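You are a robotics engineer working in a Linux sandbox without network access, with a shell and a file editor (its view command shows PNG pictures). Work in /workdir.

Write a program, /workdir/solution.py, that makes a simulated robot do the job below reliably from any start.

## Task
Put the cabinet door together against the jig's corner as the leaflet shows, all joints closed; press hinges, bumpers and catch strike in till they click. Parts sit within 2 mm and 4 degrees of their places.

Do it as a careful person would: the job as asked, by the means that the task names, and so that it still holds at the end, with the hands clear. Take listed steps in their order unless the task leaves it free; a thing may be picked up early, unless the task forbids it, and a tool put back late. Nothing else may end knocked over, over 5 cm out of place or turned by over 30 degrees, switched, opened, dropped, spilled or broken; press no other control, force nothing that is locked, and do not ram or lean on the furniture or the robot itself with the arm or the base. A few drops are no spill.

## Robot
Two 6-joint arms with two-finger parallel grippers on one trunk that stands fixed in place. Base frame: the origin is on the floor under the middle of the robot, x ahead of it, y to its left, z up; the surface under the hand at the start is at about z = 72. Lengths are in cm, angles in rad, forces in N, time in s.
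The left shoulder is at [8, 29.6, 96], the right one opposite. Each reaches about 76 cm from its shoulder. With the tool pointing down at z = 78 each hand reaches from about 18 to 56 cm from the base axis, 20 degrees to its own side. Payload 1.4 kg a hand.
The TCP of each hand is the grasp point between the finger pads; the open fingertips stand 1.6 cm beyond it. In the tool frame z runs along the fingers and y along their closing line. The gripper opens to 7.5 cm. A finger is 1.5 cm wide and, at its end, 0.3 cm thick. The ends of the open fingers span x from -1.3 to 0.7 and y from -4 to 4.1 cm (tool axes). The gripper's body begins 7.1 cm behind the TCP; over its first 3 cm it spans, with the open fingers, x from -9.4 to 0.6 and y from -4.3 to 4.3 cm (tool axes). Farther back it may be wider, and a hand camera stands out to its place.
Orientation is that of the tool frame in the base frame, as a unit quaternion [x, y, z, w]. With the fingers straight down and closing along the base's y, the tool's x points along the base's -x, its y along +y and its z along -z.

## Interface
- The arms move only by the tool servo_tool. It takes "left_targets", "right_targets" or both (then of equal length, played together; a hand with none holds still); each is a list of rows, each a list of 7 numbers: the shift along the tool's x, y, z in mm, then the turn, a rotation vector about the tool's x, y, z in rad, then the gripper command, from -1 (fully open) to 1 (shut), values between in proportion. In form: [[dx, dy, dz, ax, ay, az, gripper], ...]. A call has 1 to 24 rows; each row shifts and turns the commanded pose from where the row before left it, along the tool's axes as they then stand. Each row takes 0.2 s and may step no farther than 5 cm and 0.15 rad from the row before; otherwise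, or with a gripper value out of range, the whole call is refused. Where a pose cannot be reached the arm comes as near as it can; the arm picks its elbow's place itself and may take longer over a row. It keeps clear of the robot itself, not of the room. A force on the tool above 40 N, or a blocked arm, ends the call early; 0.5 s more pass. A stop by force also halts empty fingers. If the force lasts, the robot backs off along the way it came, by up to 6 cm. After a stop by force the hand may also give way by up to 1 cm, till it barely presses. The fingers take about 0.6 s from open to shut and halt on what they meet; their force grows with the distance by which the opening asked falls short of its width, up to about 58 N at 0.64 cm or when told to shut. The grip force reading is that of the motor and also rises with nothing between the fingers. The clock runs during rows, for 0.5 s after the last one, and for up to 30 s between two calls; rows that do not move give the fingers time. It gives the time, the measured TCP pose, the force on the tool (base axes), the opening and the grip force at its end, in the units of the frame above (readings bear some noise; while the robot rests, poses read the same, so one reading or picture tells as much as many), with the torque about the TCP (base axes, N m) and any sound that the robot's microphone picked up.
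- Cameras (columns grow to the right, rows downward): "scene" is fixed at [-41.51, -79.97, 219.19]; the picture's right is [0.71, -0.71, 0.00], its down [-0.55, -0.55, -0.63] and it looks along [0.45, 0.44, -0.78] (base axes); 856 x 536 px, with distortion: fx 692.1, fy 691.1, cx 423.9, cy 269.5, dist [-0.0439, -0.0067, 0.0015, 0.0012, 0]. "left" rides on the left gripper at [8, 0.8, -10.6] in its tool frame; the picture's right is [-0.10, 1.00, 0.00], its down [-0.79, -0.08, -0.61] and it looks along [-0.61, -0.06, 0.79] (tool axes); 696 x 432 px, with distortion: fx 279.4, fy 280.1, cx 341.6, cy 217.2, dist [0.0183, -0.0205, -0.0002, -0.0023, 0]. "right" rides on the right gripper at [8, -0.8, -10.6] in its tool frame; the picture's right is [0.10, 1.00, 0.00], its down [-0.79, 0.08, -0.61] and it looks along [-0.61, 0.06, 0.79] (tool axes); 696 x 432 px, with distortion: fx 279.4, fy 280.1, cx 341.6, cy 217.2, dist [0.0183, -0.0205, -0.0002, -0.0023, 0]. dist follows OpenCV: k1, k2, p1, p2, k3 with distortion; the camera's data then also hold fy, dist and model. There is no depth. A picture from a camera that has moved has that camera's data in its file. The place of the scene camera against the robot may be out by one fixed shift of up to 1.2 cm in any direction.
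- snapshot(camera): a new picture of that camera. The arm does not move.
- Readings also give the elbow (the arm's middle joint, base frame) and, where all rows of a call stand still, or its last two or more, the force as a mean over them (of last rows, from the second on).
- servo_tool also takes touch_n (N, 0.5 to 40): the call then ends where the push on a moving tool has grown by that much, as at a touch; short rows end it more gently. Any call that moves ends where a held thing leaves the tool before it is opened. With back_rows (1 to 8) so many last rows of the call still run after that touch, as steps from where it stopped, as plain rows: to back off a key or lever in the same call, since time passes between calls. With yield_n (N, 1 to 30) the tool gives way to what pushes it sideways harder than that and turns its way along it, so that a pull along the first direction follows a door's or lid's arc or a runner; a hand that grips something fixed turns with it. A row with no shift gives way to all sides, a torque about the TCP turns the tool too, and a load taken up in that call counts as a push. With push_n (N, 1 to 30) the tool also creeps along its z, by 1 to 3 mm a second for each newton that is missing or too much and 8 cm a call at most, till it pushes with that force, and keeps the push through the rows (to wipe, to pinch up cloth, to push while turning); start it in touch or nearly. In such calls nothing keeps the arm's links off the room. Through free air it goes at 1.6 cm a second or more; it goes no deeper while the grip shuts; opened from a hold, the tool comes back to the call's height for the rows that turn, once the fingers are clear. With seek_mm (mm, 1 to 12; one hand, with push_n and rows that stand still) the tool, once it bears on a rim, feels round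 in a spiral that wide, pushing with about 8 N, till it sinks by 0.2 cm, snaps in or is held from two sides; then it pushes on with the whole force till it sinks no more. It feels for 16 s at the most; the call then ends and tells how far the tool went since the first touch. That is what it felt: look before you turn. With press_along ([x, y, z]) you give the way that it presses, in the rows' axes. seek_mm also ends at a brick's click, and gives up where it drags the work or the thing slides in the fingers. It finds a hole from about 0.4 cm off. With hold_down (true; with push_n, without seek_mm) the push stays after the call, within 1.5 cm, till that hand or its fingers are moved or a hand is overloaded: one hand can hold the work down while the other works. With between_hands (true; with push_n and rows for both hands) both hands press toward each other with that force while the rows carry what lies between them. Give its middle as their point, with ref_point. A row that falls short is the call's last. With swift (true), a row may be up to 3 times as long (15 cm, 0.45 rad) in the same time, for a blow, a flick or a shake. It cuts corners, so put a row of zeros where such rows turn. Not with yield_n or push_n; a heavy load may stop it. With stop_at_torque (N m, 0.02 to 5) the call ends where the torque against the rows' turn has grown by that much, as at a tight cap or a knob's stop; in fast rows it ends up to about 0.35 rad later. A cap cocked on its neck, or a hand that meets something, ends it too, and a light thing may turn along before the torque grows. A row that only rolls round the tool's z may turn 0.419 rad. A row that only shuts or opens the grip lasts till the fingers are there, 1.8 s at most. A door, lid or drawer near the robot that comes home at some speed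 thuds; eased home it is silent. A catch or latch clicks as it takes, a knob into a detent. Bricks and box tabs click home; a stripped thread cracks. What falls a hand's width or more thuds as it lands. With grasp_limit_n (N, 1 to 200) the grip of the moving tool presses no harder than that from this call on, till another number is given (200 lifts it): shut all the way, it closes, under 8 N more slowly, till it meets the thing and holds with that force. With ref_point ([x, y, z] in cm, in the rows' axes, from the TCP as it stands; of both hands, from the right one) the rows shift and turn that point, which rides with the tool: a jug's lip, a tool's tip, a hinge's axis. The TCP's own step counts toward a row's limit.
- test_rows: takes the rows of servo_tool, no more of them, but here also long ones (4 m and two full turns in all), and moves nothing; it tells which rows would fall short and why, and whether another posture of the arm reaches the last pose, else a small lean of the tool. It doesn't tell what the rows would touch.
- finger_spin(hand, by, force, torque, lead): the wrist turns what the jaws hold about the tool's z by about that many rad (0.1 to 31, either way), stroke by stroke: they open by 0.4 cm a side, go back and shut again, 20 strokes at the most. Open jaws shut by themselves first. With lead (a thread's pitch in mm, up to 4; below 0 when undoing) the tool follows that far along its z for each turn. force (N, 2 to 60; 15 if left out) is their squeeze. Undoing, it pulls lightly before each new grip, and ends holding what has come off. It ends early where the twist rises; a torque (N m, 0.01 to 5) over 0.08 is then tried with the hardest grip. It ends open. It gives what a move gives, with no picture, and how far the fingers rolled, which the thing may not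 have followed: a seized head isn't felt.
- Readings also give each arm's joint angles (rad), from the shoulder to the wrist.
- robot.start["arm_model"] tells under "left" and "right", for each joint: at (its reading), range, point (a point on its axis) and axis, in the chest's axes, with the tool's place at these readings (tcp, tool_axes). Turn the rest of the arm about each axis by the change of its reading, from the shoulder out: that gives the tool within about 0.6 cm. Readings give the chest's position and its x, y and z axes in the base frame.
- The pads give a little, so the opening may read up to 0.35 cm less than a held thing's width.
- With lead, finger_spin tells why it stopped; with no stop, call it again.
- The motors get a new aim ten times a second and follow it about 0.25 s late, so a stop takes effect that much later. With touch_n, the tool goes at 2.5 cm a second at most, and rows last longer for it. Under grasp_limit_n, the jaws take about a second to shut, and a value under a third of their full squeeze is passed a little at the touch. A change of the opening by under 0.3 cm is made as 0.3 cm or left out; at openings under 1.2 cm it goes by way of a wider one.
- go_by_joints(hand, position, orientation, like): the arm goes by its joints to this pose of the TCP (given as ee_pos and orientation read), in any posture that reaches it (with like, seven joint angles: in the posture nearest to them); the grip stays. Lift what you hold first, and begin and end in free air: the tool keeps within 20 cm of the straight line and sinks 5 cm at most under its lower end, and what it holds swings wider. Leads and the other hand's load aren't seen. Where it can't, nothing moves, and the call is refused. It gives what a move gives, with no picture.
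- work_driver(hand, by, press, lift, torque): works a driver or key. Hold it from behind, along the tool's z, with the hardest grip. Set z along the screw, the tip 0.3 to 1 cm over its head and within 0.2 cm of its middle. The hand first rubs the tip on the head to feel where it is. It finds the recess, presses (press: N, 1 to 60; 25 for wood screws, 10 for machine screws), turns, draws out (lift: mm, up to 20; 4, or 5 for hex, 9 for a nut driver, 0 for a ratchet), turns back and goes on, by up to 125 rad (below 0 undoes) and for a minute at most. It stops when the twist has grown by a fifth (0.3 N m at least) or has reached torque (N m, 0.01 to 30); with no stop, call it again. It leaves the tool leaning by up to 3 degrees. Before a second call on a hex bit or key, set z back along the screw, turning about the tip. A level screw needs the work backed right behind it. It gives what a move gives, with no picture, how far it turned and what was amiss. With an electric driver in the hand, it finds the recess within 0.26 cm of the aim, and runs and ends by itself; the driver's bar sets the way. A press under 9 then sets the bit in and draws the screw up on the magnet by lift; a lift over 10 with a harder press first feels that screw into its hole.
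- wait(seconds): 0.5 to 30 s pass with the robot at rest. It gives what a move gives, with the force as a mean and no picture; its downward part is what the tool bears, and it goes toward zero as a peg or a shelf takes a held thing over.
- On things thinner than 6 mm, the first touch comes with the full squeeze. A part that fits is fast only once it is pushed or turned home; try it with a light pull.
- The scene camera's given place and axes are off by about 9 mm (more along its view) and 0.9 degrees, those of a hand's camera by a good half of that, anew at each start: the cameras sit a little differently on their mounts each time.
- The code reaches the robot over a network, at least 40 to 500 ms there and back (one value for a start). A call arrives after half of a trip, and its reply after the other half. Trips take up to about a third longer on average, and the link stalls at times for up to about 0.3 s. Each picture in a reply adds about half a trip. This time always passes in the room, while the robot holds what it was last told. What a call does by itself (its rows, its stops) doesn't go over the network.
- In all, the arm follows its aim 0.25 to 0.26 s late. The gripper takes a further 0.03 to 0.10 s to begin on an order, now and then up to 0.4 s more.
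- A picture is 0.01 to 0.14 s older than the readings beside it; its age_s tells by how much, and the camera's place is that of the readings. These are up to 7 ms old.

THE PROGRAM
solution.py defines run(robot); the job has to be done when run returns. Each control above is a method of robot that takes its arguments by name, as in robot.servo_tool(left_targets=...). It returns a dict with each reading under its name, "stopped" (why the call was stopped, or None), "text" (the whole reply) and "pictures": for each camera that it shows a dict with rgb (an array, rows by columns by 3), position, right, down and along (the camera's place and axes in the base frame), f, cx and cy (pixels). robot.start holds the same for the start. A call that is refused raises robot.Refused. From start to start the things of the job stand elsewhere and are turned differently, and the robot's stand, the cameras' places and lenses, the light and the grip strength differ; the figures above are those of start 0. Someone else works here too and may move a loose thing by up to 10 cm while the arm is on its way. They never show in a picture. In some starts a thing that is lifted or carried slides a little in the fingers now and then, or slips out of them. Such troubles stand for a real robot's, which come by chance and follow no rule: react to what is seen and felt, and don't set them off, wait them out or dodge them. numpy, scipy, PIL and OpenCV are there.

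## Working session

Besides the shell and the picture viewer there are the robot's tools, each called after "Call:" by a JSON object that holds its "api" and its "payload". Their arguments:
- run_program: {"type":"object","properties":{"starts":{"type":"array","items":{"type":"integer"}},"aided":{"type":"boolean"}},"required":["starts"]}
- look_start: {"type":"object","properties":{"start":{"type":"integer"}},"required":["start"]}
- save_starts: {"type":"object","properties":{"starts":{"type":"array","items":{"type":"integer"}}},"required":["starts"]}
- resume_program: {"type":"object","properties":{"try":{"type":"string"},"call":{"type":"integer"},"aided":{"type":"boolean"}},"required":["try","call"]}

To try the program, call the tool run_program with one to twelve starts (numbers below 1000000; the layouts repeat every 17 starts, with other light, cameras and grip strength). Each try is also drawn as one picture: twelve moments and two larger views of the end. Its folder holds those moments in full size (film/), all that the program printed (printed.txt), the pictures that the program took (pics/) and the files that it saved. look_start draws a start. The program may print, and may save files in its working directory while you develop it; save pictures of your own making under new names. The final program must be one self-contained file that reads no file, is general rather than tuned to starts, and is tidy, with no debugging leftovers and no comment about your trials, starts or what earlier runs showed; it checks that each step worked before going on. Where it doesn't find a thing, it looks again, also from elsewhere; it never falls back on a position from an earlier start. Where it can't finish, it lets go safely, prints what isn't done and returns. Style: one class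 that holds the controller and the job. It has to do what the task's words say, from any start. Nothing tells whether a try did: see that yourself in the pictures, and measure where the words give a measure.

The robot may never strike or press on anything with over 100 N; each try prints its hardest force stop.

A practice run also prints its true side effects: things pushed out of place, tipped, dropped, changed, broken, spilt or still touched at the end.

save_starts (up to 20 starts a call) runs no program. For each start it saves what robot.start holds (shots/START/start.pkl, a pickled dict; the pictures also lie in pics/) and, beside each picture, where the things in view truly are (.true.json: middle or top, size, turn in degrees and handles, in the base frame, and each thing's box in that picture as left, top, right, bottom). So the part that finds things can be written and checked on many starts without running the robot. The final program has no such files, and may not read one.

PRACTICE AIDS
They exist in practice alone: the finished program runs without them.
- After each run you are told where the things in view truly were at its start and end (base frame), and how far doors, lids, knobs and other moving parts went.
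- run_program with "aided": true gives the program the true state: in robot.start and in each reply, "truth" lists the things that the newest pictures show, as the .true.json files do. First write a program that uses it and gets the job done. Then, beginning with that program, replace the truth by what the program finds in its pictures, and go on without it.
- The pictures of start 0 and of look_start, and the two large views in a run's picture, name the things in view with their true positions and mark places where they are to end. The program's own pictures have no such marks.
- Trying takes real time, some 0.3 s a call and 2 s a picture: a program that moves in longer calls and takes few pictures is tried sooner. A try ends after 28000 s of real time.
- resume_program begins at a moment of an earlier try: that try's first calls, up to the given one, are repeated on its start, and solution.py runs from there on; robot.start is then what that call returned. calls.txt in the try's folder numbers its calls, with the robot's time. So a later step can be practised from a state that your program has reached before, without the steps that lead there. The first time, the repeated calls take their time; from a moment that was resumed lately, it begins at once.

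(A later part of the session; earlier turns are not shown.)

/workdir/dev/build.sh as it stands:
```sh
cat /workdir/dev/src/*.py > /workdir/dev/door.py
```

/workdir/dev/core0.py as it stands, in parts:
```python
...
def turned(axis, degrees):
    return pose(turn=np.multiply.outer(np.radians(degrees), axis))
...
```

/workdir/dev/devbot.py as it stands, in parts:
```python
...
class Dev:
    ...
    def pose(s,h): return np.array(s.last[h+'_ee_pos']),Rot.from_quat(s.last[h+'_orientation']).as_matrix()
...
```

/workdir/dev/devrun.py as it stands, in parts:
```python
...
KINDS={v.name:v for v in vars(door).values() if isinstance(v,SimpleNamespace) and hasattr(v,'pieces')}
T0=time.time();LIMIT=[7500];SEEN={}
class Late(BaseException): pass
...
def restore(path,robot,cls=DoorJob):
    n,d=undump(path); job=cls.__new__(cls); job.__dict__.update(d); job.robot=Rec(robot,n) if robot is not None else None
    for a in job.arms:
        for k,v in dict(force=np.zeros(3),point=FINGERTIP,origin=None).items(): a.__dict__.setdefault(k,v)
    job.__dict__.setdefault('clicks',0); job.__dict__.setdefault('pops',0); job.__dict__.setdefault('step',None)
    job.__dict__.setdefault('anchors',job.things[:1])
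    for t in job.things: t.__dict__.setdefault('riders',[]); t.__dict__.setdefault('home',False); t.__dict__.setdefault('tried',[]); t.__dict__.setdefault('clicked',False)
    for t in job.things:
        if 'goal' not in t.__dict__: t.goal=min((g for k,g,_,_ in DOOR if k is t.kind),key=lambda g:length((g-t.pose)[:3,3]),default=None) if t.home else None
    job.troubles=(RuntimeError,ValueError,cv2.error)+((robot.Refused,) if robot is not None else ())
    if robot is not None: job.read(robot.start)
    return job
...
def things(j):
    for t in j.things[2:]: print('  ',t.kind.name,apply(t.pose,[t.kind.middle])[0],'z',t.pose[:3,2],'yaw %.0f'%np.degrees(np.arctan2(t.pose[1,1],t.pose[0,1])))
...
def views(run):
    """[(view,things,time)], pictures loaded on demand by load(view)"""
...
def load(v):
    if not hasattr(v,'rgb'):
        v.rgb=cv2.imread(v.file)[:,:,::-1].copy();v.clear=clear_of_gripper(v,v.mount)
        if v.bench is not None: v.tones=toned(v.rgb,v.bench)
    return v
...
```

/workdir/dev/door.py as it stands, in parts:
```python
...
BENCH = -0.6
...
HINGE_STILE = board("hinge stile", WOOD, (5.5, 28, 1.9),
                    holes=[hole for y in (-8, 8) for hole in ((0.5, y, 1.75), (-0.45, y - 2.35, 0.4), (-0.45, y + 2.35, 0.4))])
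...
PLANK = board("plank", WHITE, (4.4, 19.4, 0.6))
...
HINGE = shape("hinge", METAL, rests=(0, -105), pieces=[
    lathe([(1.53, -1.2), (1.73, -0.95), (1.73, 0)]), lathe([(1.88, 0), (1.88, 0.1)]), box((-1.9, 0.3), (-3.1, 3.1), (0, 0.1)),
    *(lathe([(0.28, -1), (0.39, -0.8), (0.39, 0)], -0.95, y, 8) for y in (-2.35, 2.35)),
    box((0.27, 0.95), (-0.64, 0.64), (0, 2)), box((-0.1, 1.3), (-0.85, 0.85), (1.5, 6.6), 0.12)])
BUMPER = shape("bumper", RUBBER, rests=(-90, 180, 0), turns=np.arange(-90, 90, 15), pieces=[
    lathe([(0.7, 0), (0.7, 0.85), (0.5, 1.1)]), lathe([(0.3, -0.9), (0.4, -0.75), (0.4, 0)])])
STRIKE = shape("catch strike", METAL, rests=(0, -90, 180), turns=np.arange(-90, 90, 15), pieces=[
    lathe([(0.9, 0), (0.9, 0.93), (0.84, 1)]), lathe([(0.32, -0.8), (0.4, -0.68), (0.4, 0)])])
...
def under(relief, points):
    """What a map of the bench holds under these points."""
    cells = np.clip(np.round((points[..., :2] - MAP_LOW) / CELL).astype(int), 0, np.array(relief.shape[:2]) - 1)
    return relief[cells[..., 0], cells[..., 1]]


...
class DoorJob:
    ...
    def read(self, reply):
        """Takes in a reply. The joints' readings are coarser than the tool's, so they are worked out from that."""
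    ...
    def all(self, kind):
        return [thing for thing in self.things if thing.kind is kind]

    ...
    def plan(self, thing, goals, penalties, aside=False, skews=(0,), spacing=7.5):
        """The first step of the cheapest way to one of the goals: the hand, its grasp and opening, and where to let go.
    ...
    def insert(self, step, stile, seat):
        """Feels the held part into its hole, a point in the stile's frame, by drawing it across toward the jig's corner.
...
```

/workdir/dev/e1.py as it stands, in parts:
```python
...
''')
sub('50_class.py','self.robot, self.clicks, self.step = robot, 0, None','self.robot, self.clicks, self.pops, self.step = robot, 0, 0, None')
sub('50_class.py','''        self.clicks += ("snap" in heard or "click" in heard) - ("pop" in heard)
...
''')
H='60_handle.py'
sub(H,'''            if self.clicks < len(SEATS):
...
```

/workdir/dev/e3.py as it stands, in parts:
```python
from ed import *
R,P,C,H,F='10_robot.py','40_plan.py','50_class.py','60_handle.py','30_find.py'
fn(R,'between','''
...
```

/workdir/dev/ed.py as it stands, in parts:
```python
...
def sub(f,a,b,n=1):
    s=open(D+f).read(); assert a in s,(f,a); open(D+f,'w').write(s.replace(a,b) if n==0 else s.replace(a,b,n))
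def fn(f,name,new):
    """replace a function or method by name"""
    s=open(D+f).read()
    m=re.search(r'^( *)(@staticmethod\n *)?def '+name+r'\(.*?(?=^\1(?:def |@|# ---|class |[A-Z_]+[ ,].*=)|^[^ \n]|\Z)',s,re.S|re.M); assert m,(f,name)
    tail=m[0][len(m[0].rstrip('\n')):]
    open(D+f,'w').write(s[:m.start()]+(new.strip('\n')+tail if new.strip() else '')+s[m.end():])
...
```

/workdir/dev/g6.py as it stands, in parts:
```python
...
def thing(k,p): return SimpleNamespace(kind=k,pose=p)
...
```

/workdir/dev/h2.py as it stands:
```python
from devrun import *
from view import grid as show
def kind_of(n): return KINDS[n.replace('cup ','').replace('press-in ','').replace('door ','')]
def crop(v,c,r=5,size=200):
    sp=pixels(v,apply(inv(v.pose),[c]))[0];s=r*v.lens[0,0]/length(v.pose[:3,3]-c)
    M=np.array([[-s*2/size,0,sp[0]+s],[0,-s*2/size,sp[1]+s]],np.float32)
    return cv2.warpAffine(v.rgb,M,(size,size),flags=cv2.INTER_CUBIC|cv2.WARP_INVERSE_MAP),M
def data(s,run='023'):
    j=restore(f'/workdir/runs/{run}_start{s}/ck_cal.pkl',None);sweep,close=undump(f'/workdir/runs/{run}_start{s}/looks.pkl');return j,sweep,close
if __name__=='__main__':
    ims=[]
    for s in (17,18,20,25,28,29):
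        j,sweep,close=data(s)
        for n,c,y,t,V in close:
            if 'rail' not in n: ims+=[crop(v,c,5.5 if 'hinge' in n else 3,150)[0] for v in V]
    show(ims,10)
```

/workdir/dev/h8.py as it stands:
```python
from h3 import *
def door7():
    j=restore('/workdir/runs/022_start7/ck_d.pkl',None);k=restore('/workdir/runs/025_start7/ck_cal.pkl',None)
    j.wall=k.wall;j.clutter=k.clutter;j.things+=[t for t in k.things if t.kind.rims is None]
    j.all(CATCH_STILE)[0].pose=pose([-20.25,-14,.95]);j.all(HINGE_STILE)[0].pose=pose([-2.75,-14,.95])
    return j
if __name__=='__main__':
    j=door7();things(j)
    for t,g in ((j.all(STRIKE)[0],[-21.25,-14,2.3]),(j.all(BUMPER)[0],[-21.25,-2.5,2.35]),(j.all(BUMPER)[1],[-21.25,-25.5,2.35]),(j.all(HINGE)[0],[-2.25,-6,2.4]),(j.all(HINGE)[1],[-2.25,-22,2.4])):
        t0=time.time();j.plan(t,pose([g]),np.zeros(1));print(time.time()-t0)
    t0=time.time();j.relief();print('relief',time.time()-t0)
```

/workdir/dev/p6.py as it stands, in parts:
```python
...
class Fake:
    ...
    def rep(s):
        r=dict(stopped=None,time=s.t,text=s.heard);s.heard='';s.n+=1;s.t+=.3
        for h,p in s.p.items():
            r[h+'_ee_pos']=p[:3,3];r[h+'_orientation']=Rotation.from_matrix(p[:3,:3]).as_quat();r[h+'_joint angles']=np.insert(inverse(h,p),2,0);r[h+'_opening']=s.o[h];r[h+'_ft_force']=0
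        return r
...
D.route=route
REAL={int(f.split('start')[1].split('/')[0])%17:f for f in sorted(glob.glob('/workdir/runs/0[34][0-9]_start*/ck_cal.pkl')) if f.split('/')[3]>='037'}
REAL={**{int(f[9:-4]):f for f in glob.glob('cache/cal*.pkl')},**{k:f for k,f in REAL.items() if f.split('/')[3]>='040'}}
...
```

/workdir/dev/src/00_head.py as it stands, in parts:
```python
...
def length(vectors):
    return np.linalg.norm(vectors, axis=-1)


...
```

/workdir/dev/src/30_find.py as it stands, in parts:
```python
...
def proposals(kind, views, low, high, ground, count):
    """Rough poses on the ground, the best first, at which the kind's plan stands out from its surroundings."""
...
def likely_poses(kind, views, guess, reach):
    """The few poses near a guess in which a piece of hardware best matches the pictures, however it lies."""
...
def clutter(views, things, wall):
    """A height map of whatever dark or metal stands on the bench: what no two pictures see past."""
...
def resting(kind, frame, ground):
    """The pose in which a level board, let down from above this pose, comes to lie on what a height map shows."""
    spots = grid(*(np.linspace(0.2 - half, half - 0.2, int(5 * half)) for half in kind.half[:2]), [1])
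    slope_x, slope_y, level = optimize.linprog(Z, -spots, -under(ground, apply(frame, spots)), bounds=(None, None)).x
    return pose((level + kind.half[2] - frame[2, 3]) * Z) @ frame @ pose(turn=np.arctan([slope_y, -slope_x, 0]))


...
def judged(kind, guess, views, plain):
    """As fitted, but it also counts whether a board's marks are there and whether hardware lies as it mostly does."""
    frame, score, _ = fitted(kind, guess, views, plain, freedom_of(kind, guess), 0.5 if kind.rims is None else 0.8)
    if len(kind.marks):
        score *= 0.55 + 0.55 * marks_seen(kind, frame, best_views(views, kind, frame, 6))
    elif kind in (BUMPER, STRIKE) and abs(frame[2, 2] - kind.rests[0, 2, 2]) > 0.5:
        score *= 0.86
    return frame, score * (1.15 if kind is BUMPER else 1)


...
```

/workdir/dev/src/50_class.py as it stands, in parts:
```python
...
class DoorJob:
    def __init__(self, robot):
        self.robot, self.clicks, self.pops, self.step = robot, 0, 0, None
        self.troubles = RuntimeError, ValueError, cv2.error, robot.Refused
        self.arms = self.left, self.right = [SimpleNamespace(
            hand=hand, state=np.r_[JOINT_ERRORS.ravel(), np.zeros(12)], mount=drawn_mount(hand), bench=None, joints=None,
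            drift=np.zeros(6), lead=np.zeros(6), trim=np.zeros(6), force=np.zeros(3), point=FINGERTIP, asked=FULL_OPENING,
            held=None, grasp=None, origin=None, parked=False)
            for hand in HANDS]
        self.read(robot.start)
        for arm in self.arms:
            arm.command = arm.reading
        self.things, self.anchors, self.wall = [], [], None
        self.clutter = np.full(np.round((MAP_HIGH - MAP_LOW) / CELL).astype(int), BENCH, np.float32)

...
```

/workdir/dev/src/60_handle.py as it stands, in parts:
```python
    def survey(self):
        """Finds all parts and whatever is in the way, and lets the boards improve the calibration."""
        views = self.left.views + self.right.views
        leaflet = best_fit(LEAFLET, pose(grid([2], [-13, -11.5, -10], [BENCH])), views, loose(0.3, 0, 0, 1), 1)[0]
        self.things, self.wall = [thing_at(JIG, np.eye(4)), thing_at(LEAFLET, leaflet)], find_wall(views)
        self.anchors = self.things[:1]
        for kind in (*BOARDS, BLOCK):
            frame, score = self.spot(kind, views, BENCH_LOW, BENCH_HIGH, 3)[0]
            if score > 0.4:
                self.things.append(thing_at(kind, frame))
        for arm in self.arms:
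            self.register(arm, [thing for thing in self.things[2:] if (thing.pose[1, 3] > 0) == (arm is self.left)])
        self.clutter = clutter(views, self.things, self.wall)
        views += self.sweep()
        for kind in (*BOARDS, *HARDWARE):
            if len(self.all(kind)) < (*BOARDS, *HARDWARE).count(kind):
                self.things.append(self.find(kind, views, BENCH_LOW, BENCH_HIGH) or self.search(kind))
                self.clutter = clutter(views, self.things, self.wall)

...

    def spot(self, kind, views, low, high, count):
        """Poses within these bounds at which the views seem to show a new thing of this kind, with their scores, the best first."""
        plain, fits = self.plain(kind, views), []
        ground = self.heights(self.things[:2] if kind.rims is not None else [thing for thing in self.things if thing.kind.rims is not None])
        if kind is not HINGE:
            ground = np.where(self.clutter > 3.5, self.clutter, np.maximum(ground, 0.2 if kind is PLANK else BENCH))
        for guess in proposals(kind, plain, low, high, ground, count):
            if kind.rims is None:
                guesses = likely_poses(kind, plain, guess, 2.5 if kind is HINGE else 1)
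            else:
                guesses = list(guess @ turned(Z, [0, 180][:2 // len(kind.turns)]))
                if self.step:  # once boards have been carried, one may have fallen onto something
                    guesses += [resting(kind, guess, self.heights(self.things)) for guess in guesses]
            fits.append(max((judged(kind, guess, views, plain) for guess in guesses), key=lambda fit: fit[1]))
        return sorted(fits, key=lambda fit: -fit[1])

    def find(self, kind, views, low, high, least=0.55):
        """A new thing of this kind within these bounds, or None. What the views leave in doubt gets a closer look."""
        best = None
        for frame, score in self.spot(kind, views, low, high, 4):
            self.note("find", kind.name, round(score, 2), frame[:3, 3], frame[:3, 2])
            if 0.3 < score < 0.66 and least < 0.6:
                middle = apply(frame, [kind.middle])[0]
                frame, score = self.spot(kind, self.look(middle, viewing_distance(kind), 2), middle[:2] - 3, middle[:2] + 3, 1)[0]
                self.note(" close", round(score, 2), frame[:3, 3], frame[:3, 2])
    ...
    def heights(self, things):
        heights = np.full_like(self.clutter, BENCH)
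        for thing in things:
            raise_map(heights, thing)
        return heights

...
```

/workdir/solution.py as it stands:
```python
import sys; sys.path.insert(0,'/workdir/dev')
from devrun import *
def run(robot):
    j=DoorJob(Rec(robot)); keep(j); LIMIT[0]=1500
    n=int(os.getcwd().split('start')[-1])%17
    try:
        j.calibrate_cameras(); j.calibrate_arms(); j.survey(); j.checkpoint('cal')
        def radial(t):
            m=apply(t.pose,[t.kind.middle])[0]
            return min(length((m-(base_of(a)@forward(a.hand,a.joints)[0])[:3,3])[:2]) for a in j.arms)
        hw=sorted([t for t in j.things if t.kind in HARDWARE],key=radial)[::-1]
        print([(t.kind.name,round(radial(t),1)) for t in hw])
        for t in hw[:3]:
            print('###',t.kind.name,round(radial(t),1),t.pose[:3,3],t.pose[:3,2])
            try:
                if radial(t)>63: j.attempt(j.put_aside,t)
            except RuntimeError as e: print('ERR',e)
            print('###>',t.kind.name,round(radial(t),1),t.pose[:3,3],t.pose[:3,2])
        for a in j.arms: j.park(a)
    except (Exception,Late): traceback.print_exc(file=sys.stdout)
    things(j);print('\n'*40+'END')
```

```bash
cd /workdir/dev; ls ../runs/022_start7 ../runs/025_start7; cat h3.py | head; ls ../runs/*/ck_clear.pkl | tr '\n' ' '; sed -i "s#k=restore('/workdir/runs/025_start7/ck_cal.pkl',None)#k=restore('/workdir/dev/cache/cal0.pkl',None)#" h8.py; sed -i "s#runs/0\[34\]\[0-9\]_start\*/ck_cal.pkl#runs/0[345][0-9]_start*/ck_clear.pkl#" p6.py; grep -n "REAL" p6.py
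```

```text
../runs/022_start7:
calls.txt
film.png
printed.txt
solution.py

../runs/025_start7:
calls.txt
film.png
printed.txt
solution.py
from h2 import *
from data import draw
FR={HINGE.name:loose(.6,.3,5,10),BUMPER.name:loose(.5,.1,0,15),STRIKE.name:loose(.5,.1,0,0)}
def drawfit(v,k,f,c,r,size=150):
    im,M=crop(v,c,r,size);Mi=cv2.invertAffineTransform(M)
    e=silhouette(v,k.pieces,inv(v.pose)@f);sp,ok=project(v,apply(f,e[:,0]))
    im=np.clip(im.astype(float)*(70/max(np.median(im),25)),0,255).astype(np.uint8)
    for p in sp[ok]@Mi[:,:2].T+Mi[:,2]: cv2.circle(im,tuple(np.round(p).astype(int)),1,(255,0,0),-1)
    return im
if __name__=='__main__':
../runs/037_start34/ck_clear.pkl ../runs/037_start35/ck_clear.pkl ../runs/037_start36/ck_clear.pkl ../runs/037_start37/ck_clear.pkl ../runs/037_start39/ck_clear.pkl ../runs/037_start43/ck_clear.pkl ../runs/037_start45/ck_clear.pkl ../runs/037_start50/ck_clear.pkl ../runs/040_start51/ck_clear.pkl ../runs/040_start54/ck_clear.pkl ../runs/040_start55/ck_clear.pkl ../runs/040_start56/ck_clear.pkl ../runs/040_start57/ck_clear.pkl ../runs/040_start63/ck_clear.pkl ../runs/040_start65/ck_clear.pkl ../runs/040_start67/ck_clear.pkl ../runs/041_start75/ck_clear.pkl ../runs/041_start76/ck_clear.pkl ../runs/041_start77/ck_clear.pkl ../runs/041_start78/ck_clear.pkl ../runs/041_start79/ck_clear.pkl ../runs/041_start80/ck_clear.pkl ../runs/041_start81/ck_clear.pkl ../runs/041_start83/ck_clear.pkl ../runs/042_start100/ck_clear.pkl ../runs/042_start101/ck_clear.pkl ../runs/042_start85/ck_clear.pkl ../runs/042_start86/ck_clear.pkl ../runs/042_start88/ck_clear.pkl ../runs/042_start89/ck_clear.pkl ../runs/042_start90/ck_clear.pkl ../runs/042_start91/ck_clear.pkl ../runs/042_start99/ck_clear.pkl 67:REAL={int(f.split('start')[1].split('/')[0])%17:f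 for f in sorted(glob.glob('/workdir/runs/0[345][0-9]_start*/ck_clear.pkl')) if f.split('/')[3]>='037'}
68:REAL={**{int(f[9:-4]):f for f in glob.glob('cache/cal*.pkl')},**{k:f for k,f in REAL.items() if f.split('/')[3]>='040'}}
70:    if i in REAL: j=restore(REAL[i],None)
75:    print('layout',i,CORN[i],'real' if i in REAL else '',flush=True); t0=time.time()
```

```bash
cd /workdir/dev; cat > q6.py <<'E'
import sys; sys.argv=sys.argv[:1]
exec(open('p6.py').read())
QUIET=()
j=restore('/workdir/runs/042_start88/ck_h1.pkl',None); j.robot=Fake(j);j.troubles=(RuntimeError,)
for a in j.arms: a.command=a.reading;a.trim*=0;a.held=None;a.asked=a.opening
j.read(j.robot.rep()); things(j)
t=[t for t in j.all(HINGE) if not t.home][0]
stile=j.all(HINGE_STILE)[0]; goals=pose([[0,0,0]])@stile.pose@pose([.5,-8,.95])
def lie(x,y,zx,zy): return pose([x,y,BENCH])@turned(Z,np.degrees(np.arctan2(-zy,-zx)))@HINGE.rests[1]
for P in (lie(16.1,-54.5,-.65,-.72),lie(13.27,-54.5,-.65,-.72),lie(13.3,-55.8,-.65,-.72),lie(12,-55,-.65,-.72),lie(10.55,-56.75,-.35,-.9),lie(10.2,-56,.33,-.9),lie(6.76,-57.4,.74,-.6),*[pose([11.85,-53.44,BENCH])@turned(Z,a)@HINGE.rests[0] for a in (0,45,80,135)]):
    t.pose=P;t.tried=[]; print('##',P[:3,3],P[:3,2]); t0=time.time()
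    s=j.plan(t,goals,np.zeros(1))
    if s is None: s=j.plan(t,goals,np.zeros(1),False,np.arange(-60,61,10),3)
    print('   ',s is not None,'%.1f s'%(time.time()-t0))
E
python3 q6.py
```

```text
   hinge stile [ -2.75 -14.     0.95] z [0. 0. 1.] yaw 90
   catch stile [-20.25 -14.     0.95] z [0. 0. 1.] yaw 90
   rail [-11.5  -25.6    0.95] z [0. 0. 1.] yaw -90
   rail [-11.5   -2.5    0.95] z [0. 0. 1.] yaw 90
   plank [-11.58 -14.     0.92] z [0. 0. 1.] yaw 90
   plank [-15.9  -14.     0.92] z [0. 0. 1.] yaw 90
   plank [ -7.25 -14.     0.92] z [0. 0. 1.] yaw 90
   block [  5.673 -44.34    0.15 ] z [0. 0. 1.] yaw 89
   hinge [ 14.109 -56.467   0.946] z [-0.647 -0.719 -0.253] yaw 138
   hinge [-2.26 -6.    4.6 ] z [0. 0. 1.] yaw 90
   bumper [-24.266 -55.552   0.1  ] z [-0.5   -0.866  0.   ] yaw 150
   bumper [ -2.21  -54.756   0.019] z [ 0.955 -0.296  0.   ] yaw -107
   catch strike [ 12.55  -42.117   0.374] z [0. 0. 1.] yaw 92
## [ 16.1   -54.5     1.261] [-0.647 -0.717 -0.259]
    False 1.3 s
## [ 13.27  -54.5     1.261] [-0.647 -0.717 -0.259]
  [0] plan hinge r 68.1 = 8.6+4.7+4.4+50.5 stage [-21.5  11.3   1.3] -0.3 z [ 0.65 -0.34 -0.68] [ 0.2   0.7  -0.68] cam -0.7 -0.7 w 1.25 1.9 
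    True 1.6 s
## [ 13.3   -55.8     1.261] [-0.647 -0.717 -0.259]
  [0] plan hinge r 68.2 = 8.6+4.7+4.4+50.5 stage [-21.5  11.3   1.3] -0.3 z [ 0.65 -0.34 -0.68] [ 0.2   0.7  -0.68] cam -0.7 -0.7 w 1.25 1.9 
    True 1.4 s
## [ 12.    -55.      1.261] [-0.647 -0.717 -0.259]
  [0] plan hinge r 67.9 = 8.4+4.7+4.4+50.5 stage [-21.5  11.3   1.3] -0.3 z [ 0.65 -0.34 -0.68] [ 0.2   0.7  -0.68] cam -0.7 -0.7 w 1.25 1.9 
    True 1.5 s
## [ 10.55  -56.75    1.261] [-0.35  -0.9   -0.259]
  [0] plan hinge r 67.8 = 8.3+4.7+4.4+50.5 stage [-21.5  11.3   1.3] -0.3 z [ 0.73 -0.09 -0.68] [ 0.2   0.7  -0.68] cam -0.7 -0.7 w 1.25 1.9 
    True 1.8 s
## [ 10.2   -56.      1.261] [ 0.333 -0.907 -0.259]
    False 1.4 s
## [  6.76  -57.4     1.261] [ 0.75  -0.608 -0.259]
  [0] plan hinge l inf = inf+2.2+inf+0.0 GOAL [ -2.2 -22.    1.9] 1.0 z [ 0.67 -0.55 -0.5 ] [-0.26  0.    0.97] cam 0.9 0.3 w 1.7 0.6 
  [0] plan hinge l inf = inf+2.2+inf+0.0 GOAL [ -2.2 -22.    1.9] 1.0 z [ 0.67 -0.55 -0.5 ] [-0.26  0.    0.97] cam 0.9 0.3 w 1.7 0.6 
    False 6.3 s
## [ 11.85 -53.44   0.6 ] [0. 0. 1.]
  [0] plan hinge r 15.1 = 6.8+1.0+7.3+0.0 GOAL [ -2.2 -22.    1.9] 1.0 z [ 0.71  0.   -0.71] [ 0.71  0.   -0.71] cam -0.7 -0.7 w 1.7 2.8 
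    True 0.2 s
## [ 11.85 -53.44   0.6 ] [0. 0. 1.]
  [0] plan hinge r 30.2 = 10.2+1.0+1.9+17.0 stage [ -4.  -37.    0.6] 1.0 z [ 0.75  0.2  -0.63] [ 0.67  0.39 -0.63] cam -0.8 -0.8 w 1.7 3.8 SKEW -30
    True 4.6 s
## [ 11.85 -53.44   0.6 ] [0. 0. 1.]
  [0] plan hinge r 36.2 = 15.3+1.0+2.2+17.7 stage [-16.5 -39.3   0.6] 1.0 z [ 0.6  -0.5  -0.63] [ 0.39 -0.67 -0.63] cam -0.8 -0.8 w 1.7 4.3 SKEW 60
    True 4.9 s
## [ 11.85 -53.44   0.6 ] [0. 0. 1.]
  [0] plan hinge r 33.1 = 10.2+2.2+3.5+17.2 stage [-16.5 -48.5   0.6] 1.0 z [ 0.56 -0.56 -0.61] [ 0.    0.79 -0.61] cam -0.8 -0.8 w 1.7 2.8 
    True 1.7 s
```

```bash
cd /workdir/dev; python3 - <<'E'
import sys; sys.path.insert(0,'.')
from devrun import *
rows={}
for f in sorted(glob.glob('/workdir/runs/0[34]*/views.pkl')):
    r=f.split('/')[3]
    try: V=views(r)
    except Exception as e: continue
    b={v.hand:v.bench for v in V if v.bench is not None}
    if len(b)==2: rows[int(r.split('start')[1])]=(r,b['left'],b['right'])
for n,(r,a,b) in sorted(rows.items(),key=lambda kv:min(kv[1][1][0],kv[1][2][0])): print(r,n%17,a,b)
j=restore('/workdir/runs/042_start88/ck_h1.pkl',None)
print(under(j.clutter,np.array([[-1.5,-63.8],[-1.84,-63.43],[-2.15,-65],[-3,-61.2]])))
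E
```

```text
041_start77 9 [ 3.73 -0.51  0.12] [ 3.27 -0.63  0.17]
044_start88 3 [ 3.44 -0.58  0.12] [ 3.92 -0.47  0.12]
037_start45 11 [ 3.76 -0.47  0.14] [ 3.54 -0.54  0.19]
040_start56 5 [ 4.05 -0.43  0.13] [ 3.82 -0.42  0.15]
040_start63 12 [ 4.03 -0.44  0.14] [ 3.85 -0.45  0.17]
043_start117 15 [ 3.96 -0.38  0.16] [ 3.85 -0.46  0.17]
041_start78 10 [ 3.87 -0.53  0.15] [ 4.35 -0.54  0.15]
040_start67 16 [ 3.91 -0.54  0.15] [ 3.88 -0.62  0.16]
044_start122 3 [ 4.1  -0.38  0.13] [ 3.89 -0.51  0.13]
042_start91 6 [ 4.07 -0.49  0.12] [ 3.94 -0.46  0.13]
040_start51 0 [ 3.95 -0.39  0.18] [ 4.   -0.58  0.17]
043_start108 6 [ 4.28 -0.37  0.16] [ 3.97 -0.39  0.17]
040_start55 4 [ 3.98 -0.43  0.17] [ 4.32 -0.38  0.14]
042_start85 0 [ 3.98 -0.37  0.17] [ 4.09 -0.48  0.18]
042_start100 15 [ 4.   -0.49  0.15] [ 4.02 -0.45  0.16]
043_start109 7 [ 4.01 -0.41  0.17] [ 4.02 -0.48  0.18]
037_start39 5 [ 4.01 -0.46  0.17] [ 4.14 -0.49  0.16]
037_start34 0 [ 4.02 -0.44  0.14] [ 4.03 -0.41  0.15]
040_start65 14 [ 4.03 -0.46  0.12] [ 4.48 -0.43  0.13]
042_start89 4 [ 4.03 -0.44  0.16] [ 4.37 -0.46  0.14]
041_start76 8 [ 4.04 -0.26  0.16] [ 4.31 -0.45  0.13]
042_start101 16 [ 4.05 -0.49  0.15] [ 4.25 -0.52  0.14]
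040_start52 1 [ 4.09 -0.39  0.14] [ 4.06 -0.4   0.13]
042_start86 1 [ 4.08 -0.44  0.14] [ 4.36 -0.43  0.13]
037_start50 16 [ 4.09 -0.45  0.15] [ 4.3  -0.41  0.13]
044_start105 3 [ 4.12 -0.36  0.12] [ 4.51 -0.39  0.09]
037_start37 3 [ 4.12 -0.41  0.12] [ 4.5  -0.4   0.11]
040_start57 6 [ 4.13 -0.44  0.18] [ 4.41 -0.33  0.18]
040_start54 3 [ 4.16 -0.41  0.13] [ 4.47 -0.43  0.13]
042_start99 14 [ 4.16 -0.37  0.13] [ 4.46 -0.39  0.13]
036_start7 7 [ 4.17 -0.47  0.16] [ 4.23 -0.51  0.15]
041_start70 2 [ 4.19 -0.38  0.15] [ 4.33 -0.44  0.16]
037_start35 1 [ 4.21 -0.36  0.14] [ 4.38 -0.35  0.14]
043_start103 1 [ 4.23 -0.46  0.13] [ 4.46 -0.4   0.13]
037_start43 9 [ 4.24 -0.4   0.14] [ 4.43 -0.4   0.14]
042_start90 5 [ 4.25 -0.36  0.14] [ 4.33 -0.41  0.14]
041_start79 11 [ 4.26 -0.34  0.14] [ 4.5  -0.43  0.12]
041_start75 7 [ 4.3  -0.42  0.15] [ 4.5  -0.42  0.15]
041_start80 12 [ 4.33 -0.43  0.12] [ 4.43 -0.49  0.11]
037_start36 2 [ 4.33 -0.51  0.13] [ 4.59 -0.35  0.14]
041_start81 13 [ 4.34 -0.4   0.15] [ 4.33 -0.41  0.14]
041_start83 15 [ 4.34 -0.34  0.13] [ 4.41 -0.42  0.12]
044_start104 2 [ 4.42 -0.19  0.15] [ 4.54 -0.38  0.14]
[ 7.7  8.2  6.2 -0.6]
```

```bash
cd /workdir/dev; python3 - <<'E'
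from ed import *
f='60_handle.py'
fn(f,'spot','''
    def spot(self, kind, views, low, high, count):
        """Poses within these bounds at which the views seem to show a new thing of this kind, with their scores, the best first."""
        plain, fits = self.plain(kind, views), []
        ground = self.heights(self.things[:2] if kind.rims is not None else [thing for thing in self.things if thing.kind.rims is not None])
        tall = (self.clutter > 3.5) & (self.surveyed or kind is not HINGE)  # a hinge counts as clutter till it is found
        ground = np.where(tall, self.clutter, np.maximum(ground, 0.2 if kind is PLANK else BENCH))
        for guess in proposals(kind, plain, low, high, ground, count):
            if kind.rims is None:
                guesses = likely_poses(kind, plain, guess, 2.5 if kind is HINGE else 1)
            else:
                guesses = list(guess @ turned(Z, [0, 180][:2 // len(kind.turns)]))
                if self.surveyed:  # once boards have been carried, one may have fallen onto something
                    guesses += [resting(kind, guess, self.heights(self.things)) for guess in guesses]
            frame, score = max((judged(kind, guess, views, plain) for guess in guesses), key=lambda fit: fit[1])
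            fits.append((frame, 0 if under(tall, frame[:3, 3]) else score))
        if kind.rims is not None and max(score for _, score in fits) < 0.6:
            # A board's plan tells little of where it lies along its length.
            shifts = pose(np.outer([-2.4, -1.2, 1.2, 2.4], kind.lengthwise))
            for i, (frame, _) in enumerate(fits):
                guesses = (frame @ shifts[:, None] @ turned(Z, [0, 180][:2 // len(kind.turns)])).reshape(-1, 4, 4)
                fits[i] = max(fits[i], *(judged(kind, guess, views, plain) for guess in guesses), key=lambda fit: fit[1])
        return sorted(fits, key=lambda fit: -fit[1])
''')
sub(f,'''                self.clutter = clutter(views, self.things, self.wall)

    def others''','''                self.clutter = clutter(views, self.things, self.wall)
        self.surveyed = True

    def others''')
sub('50_class.py','self.things, self.anchors, self.wall = [], [], None','self.things, self.anchors, self.wall, self.surveyed = [], [], None, False')
sub('30_find.py','elif kind in (BUMPER, STRIKE) and abs(frame[2, 2] - kind.rests[0, 2, 2]) > 0.5:','elif kind.rims is None and abs(frame[2, 2] - kind.rests[int(kind is HINGE), 2, 2]) > 0.5:')
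E
sed -i "s/job.__dict__.setdefault('clicks',0);/job.__dict__.setdefault('surveyed',True); job.__dict__.setdefault('clicks',0);/" devrun.py; sh build.sh; cat g3.py | head -40; python3 - <<'E'
import pickle
for n in ('t3','s3left','j3left'):
    try:
        d=pickle.load(open(f'cache/{n}.pkl','rb')); print(n,type(d),len(d),[type(x) for x in d][:5])
    except Exception as e: print(n,e)
E
```

```text
from d2 import *
def lv(i):
    A={}
    for h in HANDS:
        S,x,inf=pickle.load(open(f'/workdir/dev/cache/s{i}{h}.pkl','rb'));x,P=pickle.load(open(f'/workdir/dev/cache/j{i}{h}.pkl','rb'))
        for v,p in zip(S,P): v.pose=p
        A[h]=S,x,inf
    return A
low,high=np.array([-28,-67.]),np.array([20,31.])
if __name__=='__main__':
  for i in map(int,sys.argv[1:]):
    A=lv(i);V=A['left'][0]+A['right'][0];T=jt(i);print('== layout',i)
    for kind,n,lev,fr in((HINGE_STILE,3,BENCH,loose(.6,0,0,3)),(CATCH_STILE,3,BENCH,loose(.6,0,0,3)),(RAIL,5,BENCH,loose(.6,0,0,5)),(PLANK,5,.2,loose(.6,.4,8,3)),(BLOCK,4,BENCH,loose(.6,0,0,3))):
        t0=time.time();P=proposals(kind,V,low,high,lev,n);t1=time.time();out=[]
        for g in P:
            S=best_views(V,kind,g,5);R=[]
            for flip in (0,180):
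                f,sh=fit_edges(kind,g@turned(Z,flip),S,fr,.8);R.append((marks_seen(kind,f,best_views(V,kind,g,8)) if len(kind.marks) else 0,sh,f))
            R.sort(key=lambda r:-r[0]);m,sh,f=R[0];o=overlap(kind,f,S);c=f[:3,3]
            d=min([(length((c-cc)[:2]),k.name,tuple(c-cc),t['yaw'],t['tilt']) for k,cc,t in T])
            out.append((o*sh,'%s %.2f %.2f m%.2f/%.2f'%(d[1][:7]+'(%.2f,%.2f,%.2f y%.1f t%d/%d)'%(*d[2],(np.degrees(np.arctan2(f[1,0],f[0,0]))-d[3])%360,np.degrees(np.arccos(f[2,2].clip(0,1))),d[4]) if d[0]<2.5 else '(%.1f,%.1f)'%tuple(c[:2]),sh,o,m,R[1][0])))
        print(kind.name,'%.1f'%(time.time()-t0),' | '.join(s for _,s in sorted(out,reverse=True)[:4 if kind is PLANK else 3 if kind is RAIL else 2]))
t3 <class 'tuple'> 3 [<class 'list'>, <class 'numpy.float32'>, <class 'numpy.ndarray'>]
s3left <class 'tuple'> 3 [<class 'list'>, <class 'numpy.ndarray'>, <class 'numpy.ndarray'>]
j3left <class 'tuple'> 2 [<class 'numpy.ndarray'>, <class 'list'>]
```

```bash
cd /workdir/dev; (timeout 560 python3 p6.py 3 > o1.txt 2>&1 &) ; timeout 560 python3 p6.py 2 > o2.txt 2>&1; sleep 5; grep -h "layout\|FAIL\|ROUTE\|cpu\|DRAG\|Error\|UNREACH\|plan hinge" o1.txt o2.txt | cut -c1-190
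```

```text
layout 3 (61.4, 18.8) real
  [0] plan hinge stile l 3.9 = 1.1+1.4+1.4+0.0 GOAL [ -7.5 -15.4   1.6] 1.0 z [ 0.5   0.01 -0.87] [-0.   -0.5  -0.87] cam -0.5 -0.5 w 5.5 1.1 
  [848] plan hinge r 35.4 = 4.8+2.3+1.7+26.6 stage [-16.5 -39.3   0.6] 1.0 z [ 0.68  0.07 -0.73] [ 0.    0.87 -0.5 ] cam -0.7 0.9 w 1.7 2.8 
  [848] plan hinge r 35.4 = 4.8+2.3+1.7+26.6 stage [-16.5 -39.3   0.6] 1.0 z [ 0.68  0.07 -0.73] [ 0.    0.87 -0.5 ] cam -0.7 0.9 w 1.7 2.8 
  [890] plan hinge l 17.7 = 6.7+1.5+9.4+0.0 GOAL [-2.2 -6.   1.9] 1.0 z [ 0.   -0.79 -0.61] [ 0.79  0.   -0.61] cam -0.8 -0.8 w 1.7 2.8 
   DRAG [-3.5  0.   0. ]
  [990] plan hinge r 66.1 = 7.1+4.1+4.4+50.5 stage [-21.5  11.3   1.3] -0.3 z [ 0.63 -0.32 -0.7 ] [ 0.2   0.7  -0.68] cam -0.7 -0.7 w 1.25 2.8 
  [1032] plan hinge l 42.5 = 1.2+1.4+1.3+38.6 stage [-21.5  11.3   1.3] -0.3 z [-0.22  0.13 -0.97] [ 0.13  0.22 -0.97] cam 0.3 0.3 w 1.7 2.8 
  [1074] plan hinge r 29.9 = 6.8+1.8+4.3+17.1 stage [-16.5 -48.5   0.6] 1.0 z [ 0.35  0.61 -0.71] [-0.   -0.87 -0.5 ] cam -0.7 0.9 w 1.7 2.8 
  [1125] plan hinge r 8.7 = 3.2+1.0+4.5+0.0 GOAL [ -2.2 -22.    1.9] 1.0 z [ 0.    0.5  -0.87] [ 0.5   0.   -0.87] cam -0.5 -0.5 w 1.7 2.8 
cpu 78 calls 684 t 1597
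layout 2 (56.4, 18.8) real
  [101] plan hinge stile l 3.2 = 1.1+0.9+1.3+0.0 GOAL [ -7.5 -15.4   1.6] 1.0 z [ 0.26  0.01 -0.97] [-0.   -0.26 -0.97] cam -0.3 -0.3 w 5.5 1.1 
  [937] plan hinge r 21.0 = 5.0+1.0+1.4+13.6 stage [-14.  -25.5   3.1] 1.0 z [ 0.68  0.11 -0.72] [-0.43  0.75 -0.5 ] cam -0.7 0.9 w 1.7 2.8 
  [937] plan hinge r 45.4 = 1.7+1.0+1.5+41.3 stage [ -1.5 -39.3   1.3] -0.3 z [ 0.03 -0.   -1.  ] [ 0.  0. -1.] cam -0.0 -0.0 w 1.7 2.8 
  [937] plan hinge r 21.0 = 5.0+1.0+1.4+13.6 stage [-14.  -25.5   3.1] 1.0 z [ 0.68  0.11 -0.72] [-0.43  0.75 -0.5 ] cam -0.7 0.9 w 1.7 2.8 
  [977] plan hinge l 5.5 = 2.2+1.0+2.3+0.0 GOAL [-2.2 -6.   1.9] 1.0 z [ 0.13 -0.22 -0.97] [ 0.26  0.   -0.97] cam -0.3 -0.3 w 1.7 2.8 
  [1031] plan hinge r 24.9 = 6.6+2.3+1.3+14.8 stage [-16.5 -48.5   0.6] 1.0 z [ 0.35  0.62 -0.7 ] [ 0.    0.87 -0.5 ] cam -0.7 0.9 w 1.7 1.1 
  [1075] plan hinge r 6.6 = 2.5+1.0+3.1+0.0 GOAL [ -2.2 -22.    1.9] 1.0 z [-0.   -0.38 -0.92] [ 0.38  0.   -0.92] cam -0.4 -0.4 w 1.7 2.8 
cpu 79 calls 672 t 1552
```

```bash
cd /workdir; cp -r dev/src dev/src_bak13; cp dev/stub_whole.py solution.py; sed -i 's/LIMIT=\[7500\]/LIMIT=[8500]/' dev/devrun.py; cat solution.py
```

```text
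import sys; sys.path.insert(0,'/workdir/dev')
from devrun import *
def run(robot): whole(robot)
```

Call:
{"api": "run_program", "payload": {"starts": [88,139,121,125,134,126,129,132,77]}}

```text
start 88: the program ran to its end; ended at 4083 s after 2069 calls; force stops 0; side effects: none; picture: runs/045_start88/film.png
truly, at the start (base frame, cm): hinge stile middle [52.5, 35.6, 72.9], turned 2.0 degrees; catch stile middle [47.9, 26.5, 72.9], turned 3.0 degrees; door rail middle [43.9, 45.6, 72.9], turned -95.0 degrees; door rail middle [63.2, 44.6, 72.9], turned -104.0 degrees; door plank middle [52.4, -17.3, 73.2], turned -4.0 degrees; door plank middle [47.7, -24.5, 73.2], turned 1.0 degrees; door plank middle [44.1, -31.8, 73.2], turned -1.0 degrees; cup hinge middle [75.8, -37.7, 73.1], turned -41.0 degrees; cup hinge middle [50.2, -40.2, 73.1], turned -87.0 degrees; press-in bumper middle [47.6, -3.1, 73.3], turned 150.0 degrees; catch strike middle [74.0, -23.3, 72.9], turned -67.0 degrees; press-in bumper middle [59.4, -35.9, 72.7], turned 161.0 degrees; leg socket middle [42.5, -53.5, 74.0], turned -97.0 degrees; leg socket middle [51.5, -53.5, 74.0], turned -82.0 degrees; leg socket middle [42.5, -62.5, 74.0], turned -85.0 degrees; leg socket middle [51.5, -62.5, 74.0], turned -93.0 degrees
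truly, at the end (base frame, cm): hinge stile middle [59.0, 4.9, 73.5], turned -90.0 degrees; catch stile middle [41.5, 5.0, 73.5], turned -90.0 degrees; door rail middle [50.2, 16.5, 73.5], turned -90.0 degrees; door rail middle [50.2, -6.9, 73.5], turned 90.0 degrees; door plank middle [54.7, 5.0, 73.5], turned 89.0 degrees; door plank middle [45.8, 5.1, 73.5], turned 89.0 degrees; door plank middle [50.2, 5.0, 73.5], turned 89.0 degrees; cup hinge middle [62.6, -3.4, 76.6], turned -93.0 degrees; cup hinge middle [59.5, 12.9, 77.3], turned -90.0 degrees; press-in bumper middle [37.2, -36.6, 72.7], turned 150.0 degrees; catch strike middle [74.0, -23.3, 72.9], turned -67.0 degrees; press-in bumper middle [59.4, -35.9, 72.7], turned 161.0 degrees; door leaflet middle [73.5, 7.5, 85.3], turned -90.0 degrees; leg socket middle [42.5, -53.5, 74.0], turned -97.0 degrees; leg socket middle [42.5, -62.5, 74.0], turned -85.0 degrees; leg socket middle [51.5, -53.5, 74.0], turned -82.0 degrees
10.1
[4049]   fit hinge 0.23 0.25 [ 0.12  0.12  0.   -0.   -0.   -0.02] [ -1.95 -21.98   3.36]
[4056]  touched -1.0232705069765577 5.192112 [0.47 1.17 0.78 0.75 1.72 1.26]
[4062]  dragged [-2.1  -5.08  0.  ] [-3.22 -5.76 -1.8  -0.03  0.05  0.  ]
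Traceback (most recent call last):
  File "/workdir/dev/devrun.py", line 93, in whole
    try: j.run()
         ~~~~~^^
  File "/workdir/dev/door.py", line 2283, in run
    self.fit_hardware()
    ~~~~~~~~~~~~~~~~~^^
  File "/workdir/dev/door.py", line 2226, in fit_hardware
    self.attempt(self.mount, *fittings[-1])
    ~~~~~~~~~~~~^^^^^^^^^^^^^^^^^^^^^^^^^^^
  File "/workdir/dev/door.py", line 2134, in attempt
    return step(thing, *details)
  File "/workdir/dev/door.py", line 2191, in mount
    step = self.fetch(thing, pose([[0, 0, 0 if thing.kind is HINGE else 0.4]]) @ stile.pose @ pose(seat), np.zeros(1))
  File "/workdir/dev/door.py", line 1842, in fetch
    self.loosen(thing, goals, count % 3 + (3.5 if thing.kind is HINGE else 1.5))
    ~~~~~~~~~~~^^^^^^^^^^^^^^^^^^^^^^^^^^^^^^^^^^^^^^^^^^^^^^^^^^^^^^^^^^^^^^^^^
  File "/workdir/dev/door.py", line 1873, in loosen
    self.find_again(thing)
    ~~~~~~~~~~~~~~~^^^^^^^
  File "/workdir/dev/door.py", line 1492, in find_again
    views = self.look(middle, viewing_distance(kind) + 2, 2)
  File "/workdir/dev/door.py", line 1564, in look
    self.travel(self.arms[side], stands[best])
    ~~~~~~~~~~~^^^^^^^^^^^^^^^^^^^^^^^^^^^^^^^
  File "/workdir/dev/door.py", line 1525, in travel
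    self.go(arm, goal)
    ~~~~~~~^^^^^^^^^^^
  File "/workdir/dev/door.py", line 1531, in go
    free = self.move((arm, *route(arm, self.relief(), goal, load)[1:]), pace=2.5 if arm.held else 4)
  File "/workdir/dev/door.py", line 1315, in move
    return self.play(*((arm, reachable_steps(arm.command, path)) for arm, path in moves), **options)
           ~~~~~~~~~^^^^^^^^^^^^^^^^^^^^^^^^^^^^^^^^^^^^^^^^^^^^^^^^^^^^^^^^^^^^^^^^^^^^^^^^^^^^^^^^
  File "/workdir/dev/door.py", line 1264, in play
    self.read(self.robot.servo_tool(**{key: part[first:first + 24] for key, part in rows.items()}, **options))
              ~~~~~~~~~~~~~~~~~~~~~^^^^^^^^^^^^^^^^^^^^^^^^^^^^^^^^^^^^^^^^^^^^^^^^^^^^^^^^^^^^^^^^^^^^^^^^^^
  File "/workdir/dev/devrun.py", line 17, in g
    if time.time()-T0>LIMIT[0]: LIMIT[0]=1e9; raise Late
                                              ^^^^^^^^^^
devrun.Late
CHECKPOINT crash call 2069 t 4083.2








































END cpu 377 wall 8515 home crppphrh

start 139: the program ran to its end; ended at 2973 s after 1409 calls; force stops 0; side effects: none; picture: runs/045_start139/film.png
truly, at the start (base frame, cm): hinge stile middle [52.5, 35.6, 72.9], turned 2.0 degrees; catch stile middle [47.9, 26.5, 72.9], turned 3.0 degrees; door rail middle [43.9, 45.7, 72.9], turned -95.0 degrees; door rail middle [63.2, 44.6, 72.9], turned -104.0 degrees; door plank middle [52.4, -17.3, 73.2], turned -4.0 degrees; door plank middle [47.7, -24.5, 73.2], turned 1.0 degrees; door plank middle [44.1, -31.8, 73.2], turned -1.0 degrees; cup hinge middle [75.8, -37.7, 73.1], turned -41.0 degrees; cup hinge middle [50.2, -40.2, 73.1], turned -87.0 degrees; press-in bumper middle [47.6, -3.1, 73.3], turned 150.0 degrees; catch strike middle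 [74.0, -23.3, 72.9], turned -67.0 degrees; press-in bumper middle [59.5, -35.8, 72.7], turned 161.0 degrees; leg socket middle [42.5, -53.5, 74.0], turned -97.0 degrees; leg socket middle [51.5, -53.5, 74.0], turned -82.0 degrees; leg socket middle [42.5, -62.5, 74.0], turned -85.0 degrees; leg socket middle [51.5, -62.5, 74.0], turned -93.0 degrees
truly, at the end (base frame, cm): hinge stile middle [59.0, 5.0, 73.5], turned -90.0 degrees; catch stile middle [41.4, 5.0, 73.5], turned -90.0 degrees; door rail middle [50.2, 16.5, 73.5], turned -90.0 degrees; door rail middle [50.2, -6.9, 73.5], turned 90.0 degrees; door plank middle [54.7, 5.1, 73.5], turned 90.0 degrees; door plank middle [45.6, 5.1, 73.5], turned 90.0 degrees; door plank middle [50.2, 5.1, 73.5], turned 90.0 degrees; cup hinge middle [59.4, -3.0, 77.3], turned -90.0 degrees; cup hinge middle [59.4, 13.0, 77.3], turned -90.0 degrees; press-in bumper middle [37.7, -36.8, 72.7], turned -33.0 degrees; catch strike middle [42.4, 9.2, 75.4], turned -10.0 degrees; press-in bumper middle [59.5, -35.8, 72.7], turned 161.0 degrees; leg socket middle [42.5, -53.5, 74.0], turned -97.0 degrees; leg socket middle [42.5, -62.5, 74.0], turned -85.0 degrees; leg socket middle [51.5, -53.5, 74.0], turned -82.0 degrees; leg socket middle [51.5, -62.5, 74.0], turned -93.0 degrees
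21  0.5  -0.02] 0.01
[2863]  swept [1.09 0.13 0.01] -0.01
[2864]   fit catch stile 0.79 0.79 [0.26 0.16 0.01 0.   0.   0.  ] [-20.09 -13.8    0.96]
[2864]  at [1.04 0.18 0.13] way [0.26 0.97 0.  ] turn [ 0.47 -0.38 -0.29]
[2871]  touched 0 [-0.36  0.38  0.13] -0.00
[2876]  swept [0.15 0.21 0.1 ] 0.03
[2879]  swept [0.77 0.09 0.09] 0.04
[2881]   fit catch stile 0.81 0.81 [ 0.23  0.13  0.08 -0.    0.01  0.  ] [-20.13 -13.83   1.03]
[2881]  at [0.81 0.07 0.01] way [0.26 0.97 0.  ] turn [ 0.52 -0.5  -0.14]
[2887]  touched -0.3 [-0.22 -0.    0.03] 0.02
[2891]  swept [ 0.11 -0.1   0.02] 0.03
[2895]  swept [ 0.98 -0.35  0.02] 0.03
[2896]   fit catch stile 0.81 0.81 [ 0.21  0.14  0.15 -0.01  0.01  0.  ] [-20.15 -13.83   1.1 ]
[2896]  at [ 0.98 -0.36 -0.05] way [0.26 0.97 0.  ] turn [ 0.81 -0.68 -0.2 ]
[2903]  touched 0.45 [-0.37  0.51 -0.02] -0.00
[2908]  swept [ 0.26  0.63 -0.06] 0.04
[2910]  swept [ 0.95  0.33 -0.04] 0.02
[2912]   fit catch stile 0.7 0.7 [ 0.06  0.06  0.2  -0.   -0.   -0.02] [-20.3  -13.91   1.15]
[2912]  at [ 1.06  0.2  -0.08] way [0.26 0.97 0.  ] turn [0.4  0.1  1.07]
[2918]  touched -0.45 [-0.39 -0.16 -0.02] -0.04
[2923]  swept [ 0.12 -0.21 -0.05] -0.01
[2926]  swept [ 1.41 -0.48 -0.08] 0.02
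[2926] FAILED RuntimeError("the catch strike doesn't go into its hole")
Not done: the catch strike doesn't go into its hole. Still to be fitted: bumper, bumper, catch strike.
CHECKPOINT x call 1391 t 2927.5
  cpu 145 rss 349
   hinge stile [ -2.75 -14.     0.95] z [0. 0. 1.] yaw 90
   catch stile [-20.36 -13.97   0.95] z [0. 0. 1.] yaw 90
   rail [-11.5   -2.5    0.95] z [0. 0. 1.] yaw 90
   rail [-11.5  -25.6    0.95] z [0. 0. 1.] yaw -90
   plank [-11.58 -14.     0.92] z [0. 0. 1.] yaw 90
   plank [ -7.25 -14.     0.92] z [0. 0. 1.] yaw 90
   plank [-15.9  -14.     0.92] z [0. 0. 1.] yaw 90
   block [  5.69 -44.43   0.15] z [0. 0. 1.] yaw 89
   hinge [-2.26 -6.    4.6 ] z [0. 0. 1.] yaw 90
   bumper [-24.04 -55.58   0.1 ] z [-0.5  -0.86  0.  ] yaw 150
   bumper [ -2.24 -54.72   0.02] z [ 0.93 -0.37  0.  ] yaw -112
   hinge [ -2.26 -22.     4.6 ] z [0. 0. 1.] yaw 90
   catch strike [-20.48 -12.65   2.92] z [-0.01 -0.02  1.  ] yaw 43
[2944]   fit catch strike 0.54 0.57 [-0.08  0.04  0.05  0.    0.   -0.  ] [-19.08  -9.75   5.95]
[2944]  in hand True 1.66 [-0.72 -0.01  1.29]
[2954]  put 0.11 [ 0.05  0.07  0.11 -0.   -0.   -0.  ]
CHECKPOINT end call 1406 t 2960.9
  cpu 146 rss 349








































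END cpu 146 wall 6373 home hcrrppphh

start 121: the program ran to its end; ended at 3088 s after 1525 calls; force stops 0; side effects: pd bumper2 is still touched; picture: runs/045_start121/film.png
truly, at the start (base frame, cm): hinge stile middle [42.9, 35.7, 72.9], turned 2.0 degrees; catch stile middle [43.4, 27.8, 72.9], turned -1.0 degrees; door rail middle [35.1, 45.3, 72.9], turned -87.0 degrees; door rail middle [65.5, 42.3, 72.9], turned -124.0 degrees; door plank middle [38.8, -16.7, 73.2], turned 6.0 degrees; door plank middle [38.3, -24.7, 73.2], turned -2.0 degrees; door plank middle [41.3, -31.6, 73.2], turned 0.0 degrees; cup hinge middle [56.0, -22.8, 73.1], turned -28.0 degrees; cup hinge middle [46.8, -39.9, 73.1], turned -79.0 degrees; catch strike middle [54.2, 2.8, 73.5], turned -102.0 degrees; press-in bumper middle [49.9, -8.3, 73.3], turned -131.0 degrees; leg socket middle [37.5, -53.5, 74.0], turned -97.0 degrees; leg socket middle [46.5, -53.5, 74.0], turned -82.0 degrees; leg socket middle [37.5, -62.5, 74.0], turned -85.0 degrees; leg socket middle [46.5, -62.5, 74.0], turned -93.0 degrees; cabinet leg middle [55.2, -51.2, 75.7], turned -90.0 degrees
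truly, at the end (base frame, cm): hinge stile middle [54.0, 5.0, 73.5], turned -90.0 degrees; catch stile middle [36.5, 5.0, 73.5], turned -90.0 degrees; door rail middle [45.2, 16.5, 73.5], turned -90.0 degrees; door rail middle [45.2, -6.5, 73.5], turned 90.0 degrees; door plank middle [40.7, 5.1, 73.5], turned 90.0 degrees; door plank middle [49.6, 5.0, 73.5], turned 90.0 degrees; door plank middle [45.1, 5.1, 73.5], turned 90.0 degrees; cup hinge middle [54.5, -3.0, 77.3], turned -90.0 degrees; cup hinge middle [54.5, 13.0, 77.3], turned -90.0 degrees; press-in bumper middle [73.9, -20.6, 72.7], turned 70.0 degrees; catch strike middle [35.5, 5.0, 74.5], turned -9.0 degrees; press-in bumper middle [35.5, 16.3, 75.5], turned 114.0 degrees; leg socket middle [37.5, -53.5, 74.0], turned -97.0 degrees; leg socket middle [37.5, -62.5, 74.0], turned -85.0 degrees; leg socket middle [46.5, -53.5, 74.0], turned -82.0 degrees; leg socket middle [46.5, -62.5, 74.0], turned -93.0 degrees
01   0.95]
[3038]   fit bumper 0.58 0.79 [ 0.   -0.   -0.04 -0.    0.    0.  ] [-20.98  -2.52   5.42]
[3038]  in hand True 1.25 [1.25 0.   1.22]
[3050]   fit catch stile 0.84 0.84 [ 0.02 -0.42  0.01 -0.01 -0.   -0.  ] [-20.26 -14.44   0.96]
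[3050]   fit bumper 0.63 0.62 [-0.02 -0.08  0.    0.    0.    0.  ] [-21.68  -3.62   2.71]
[3050]  at [-0.77  0.17  0.  ] way [0.26 0.97 0.  ] turn [-0.31  0.88  0.67]
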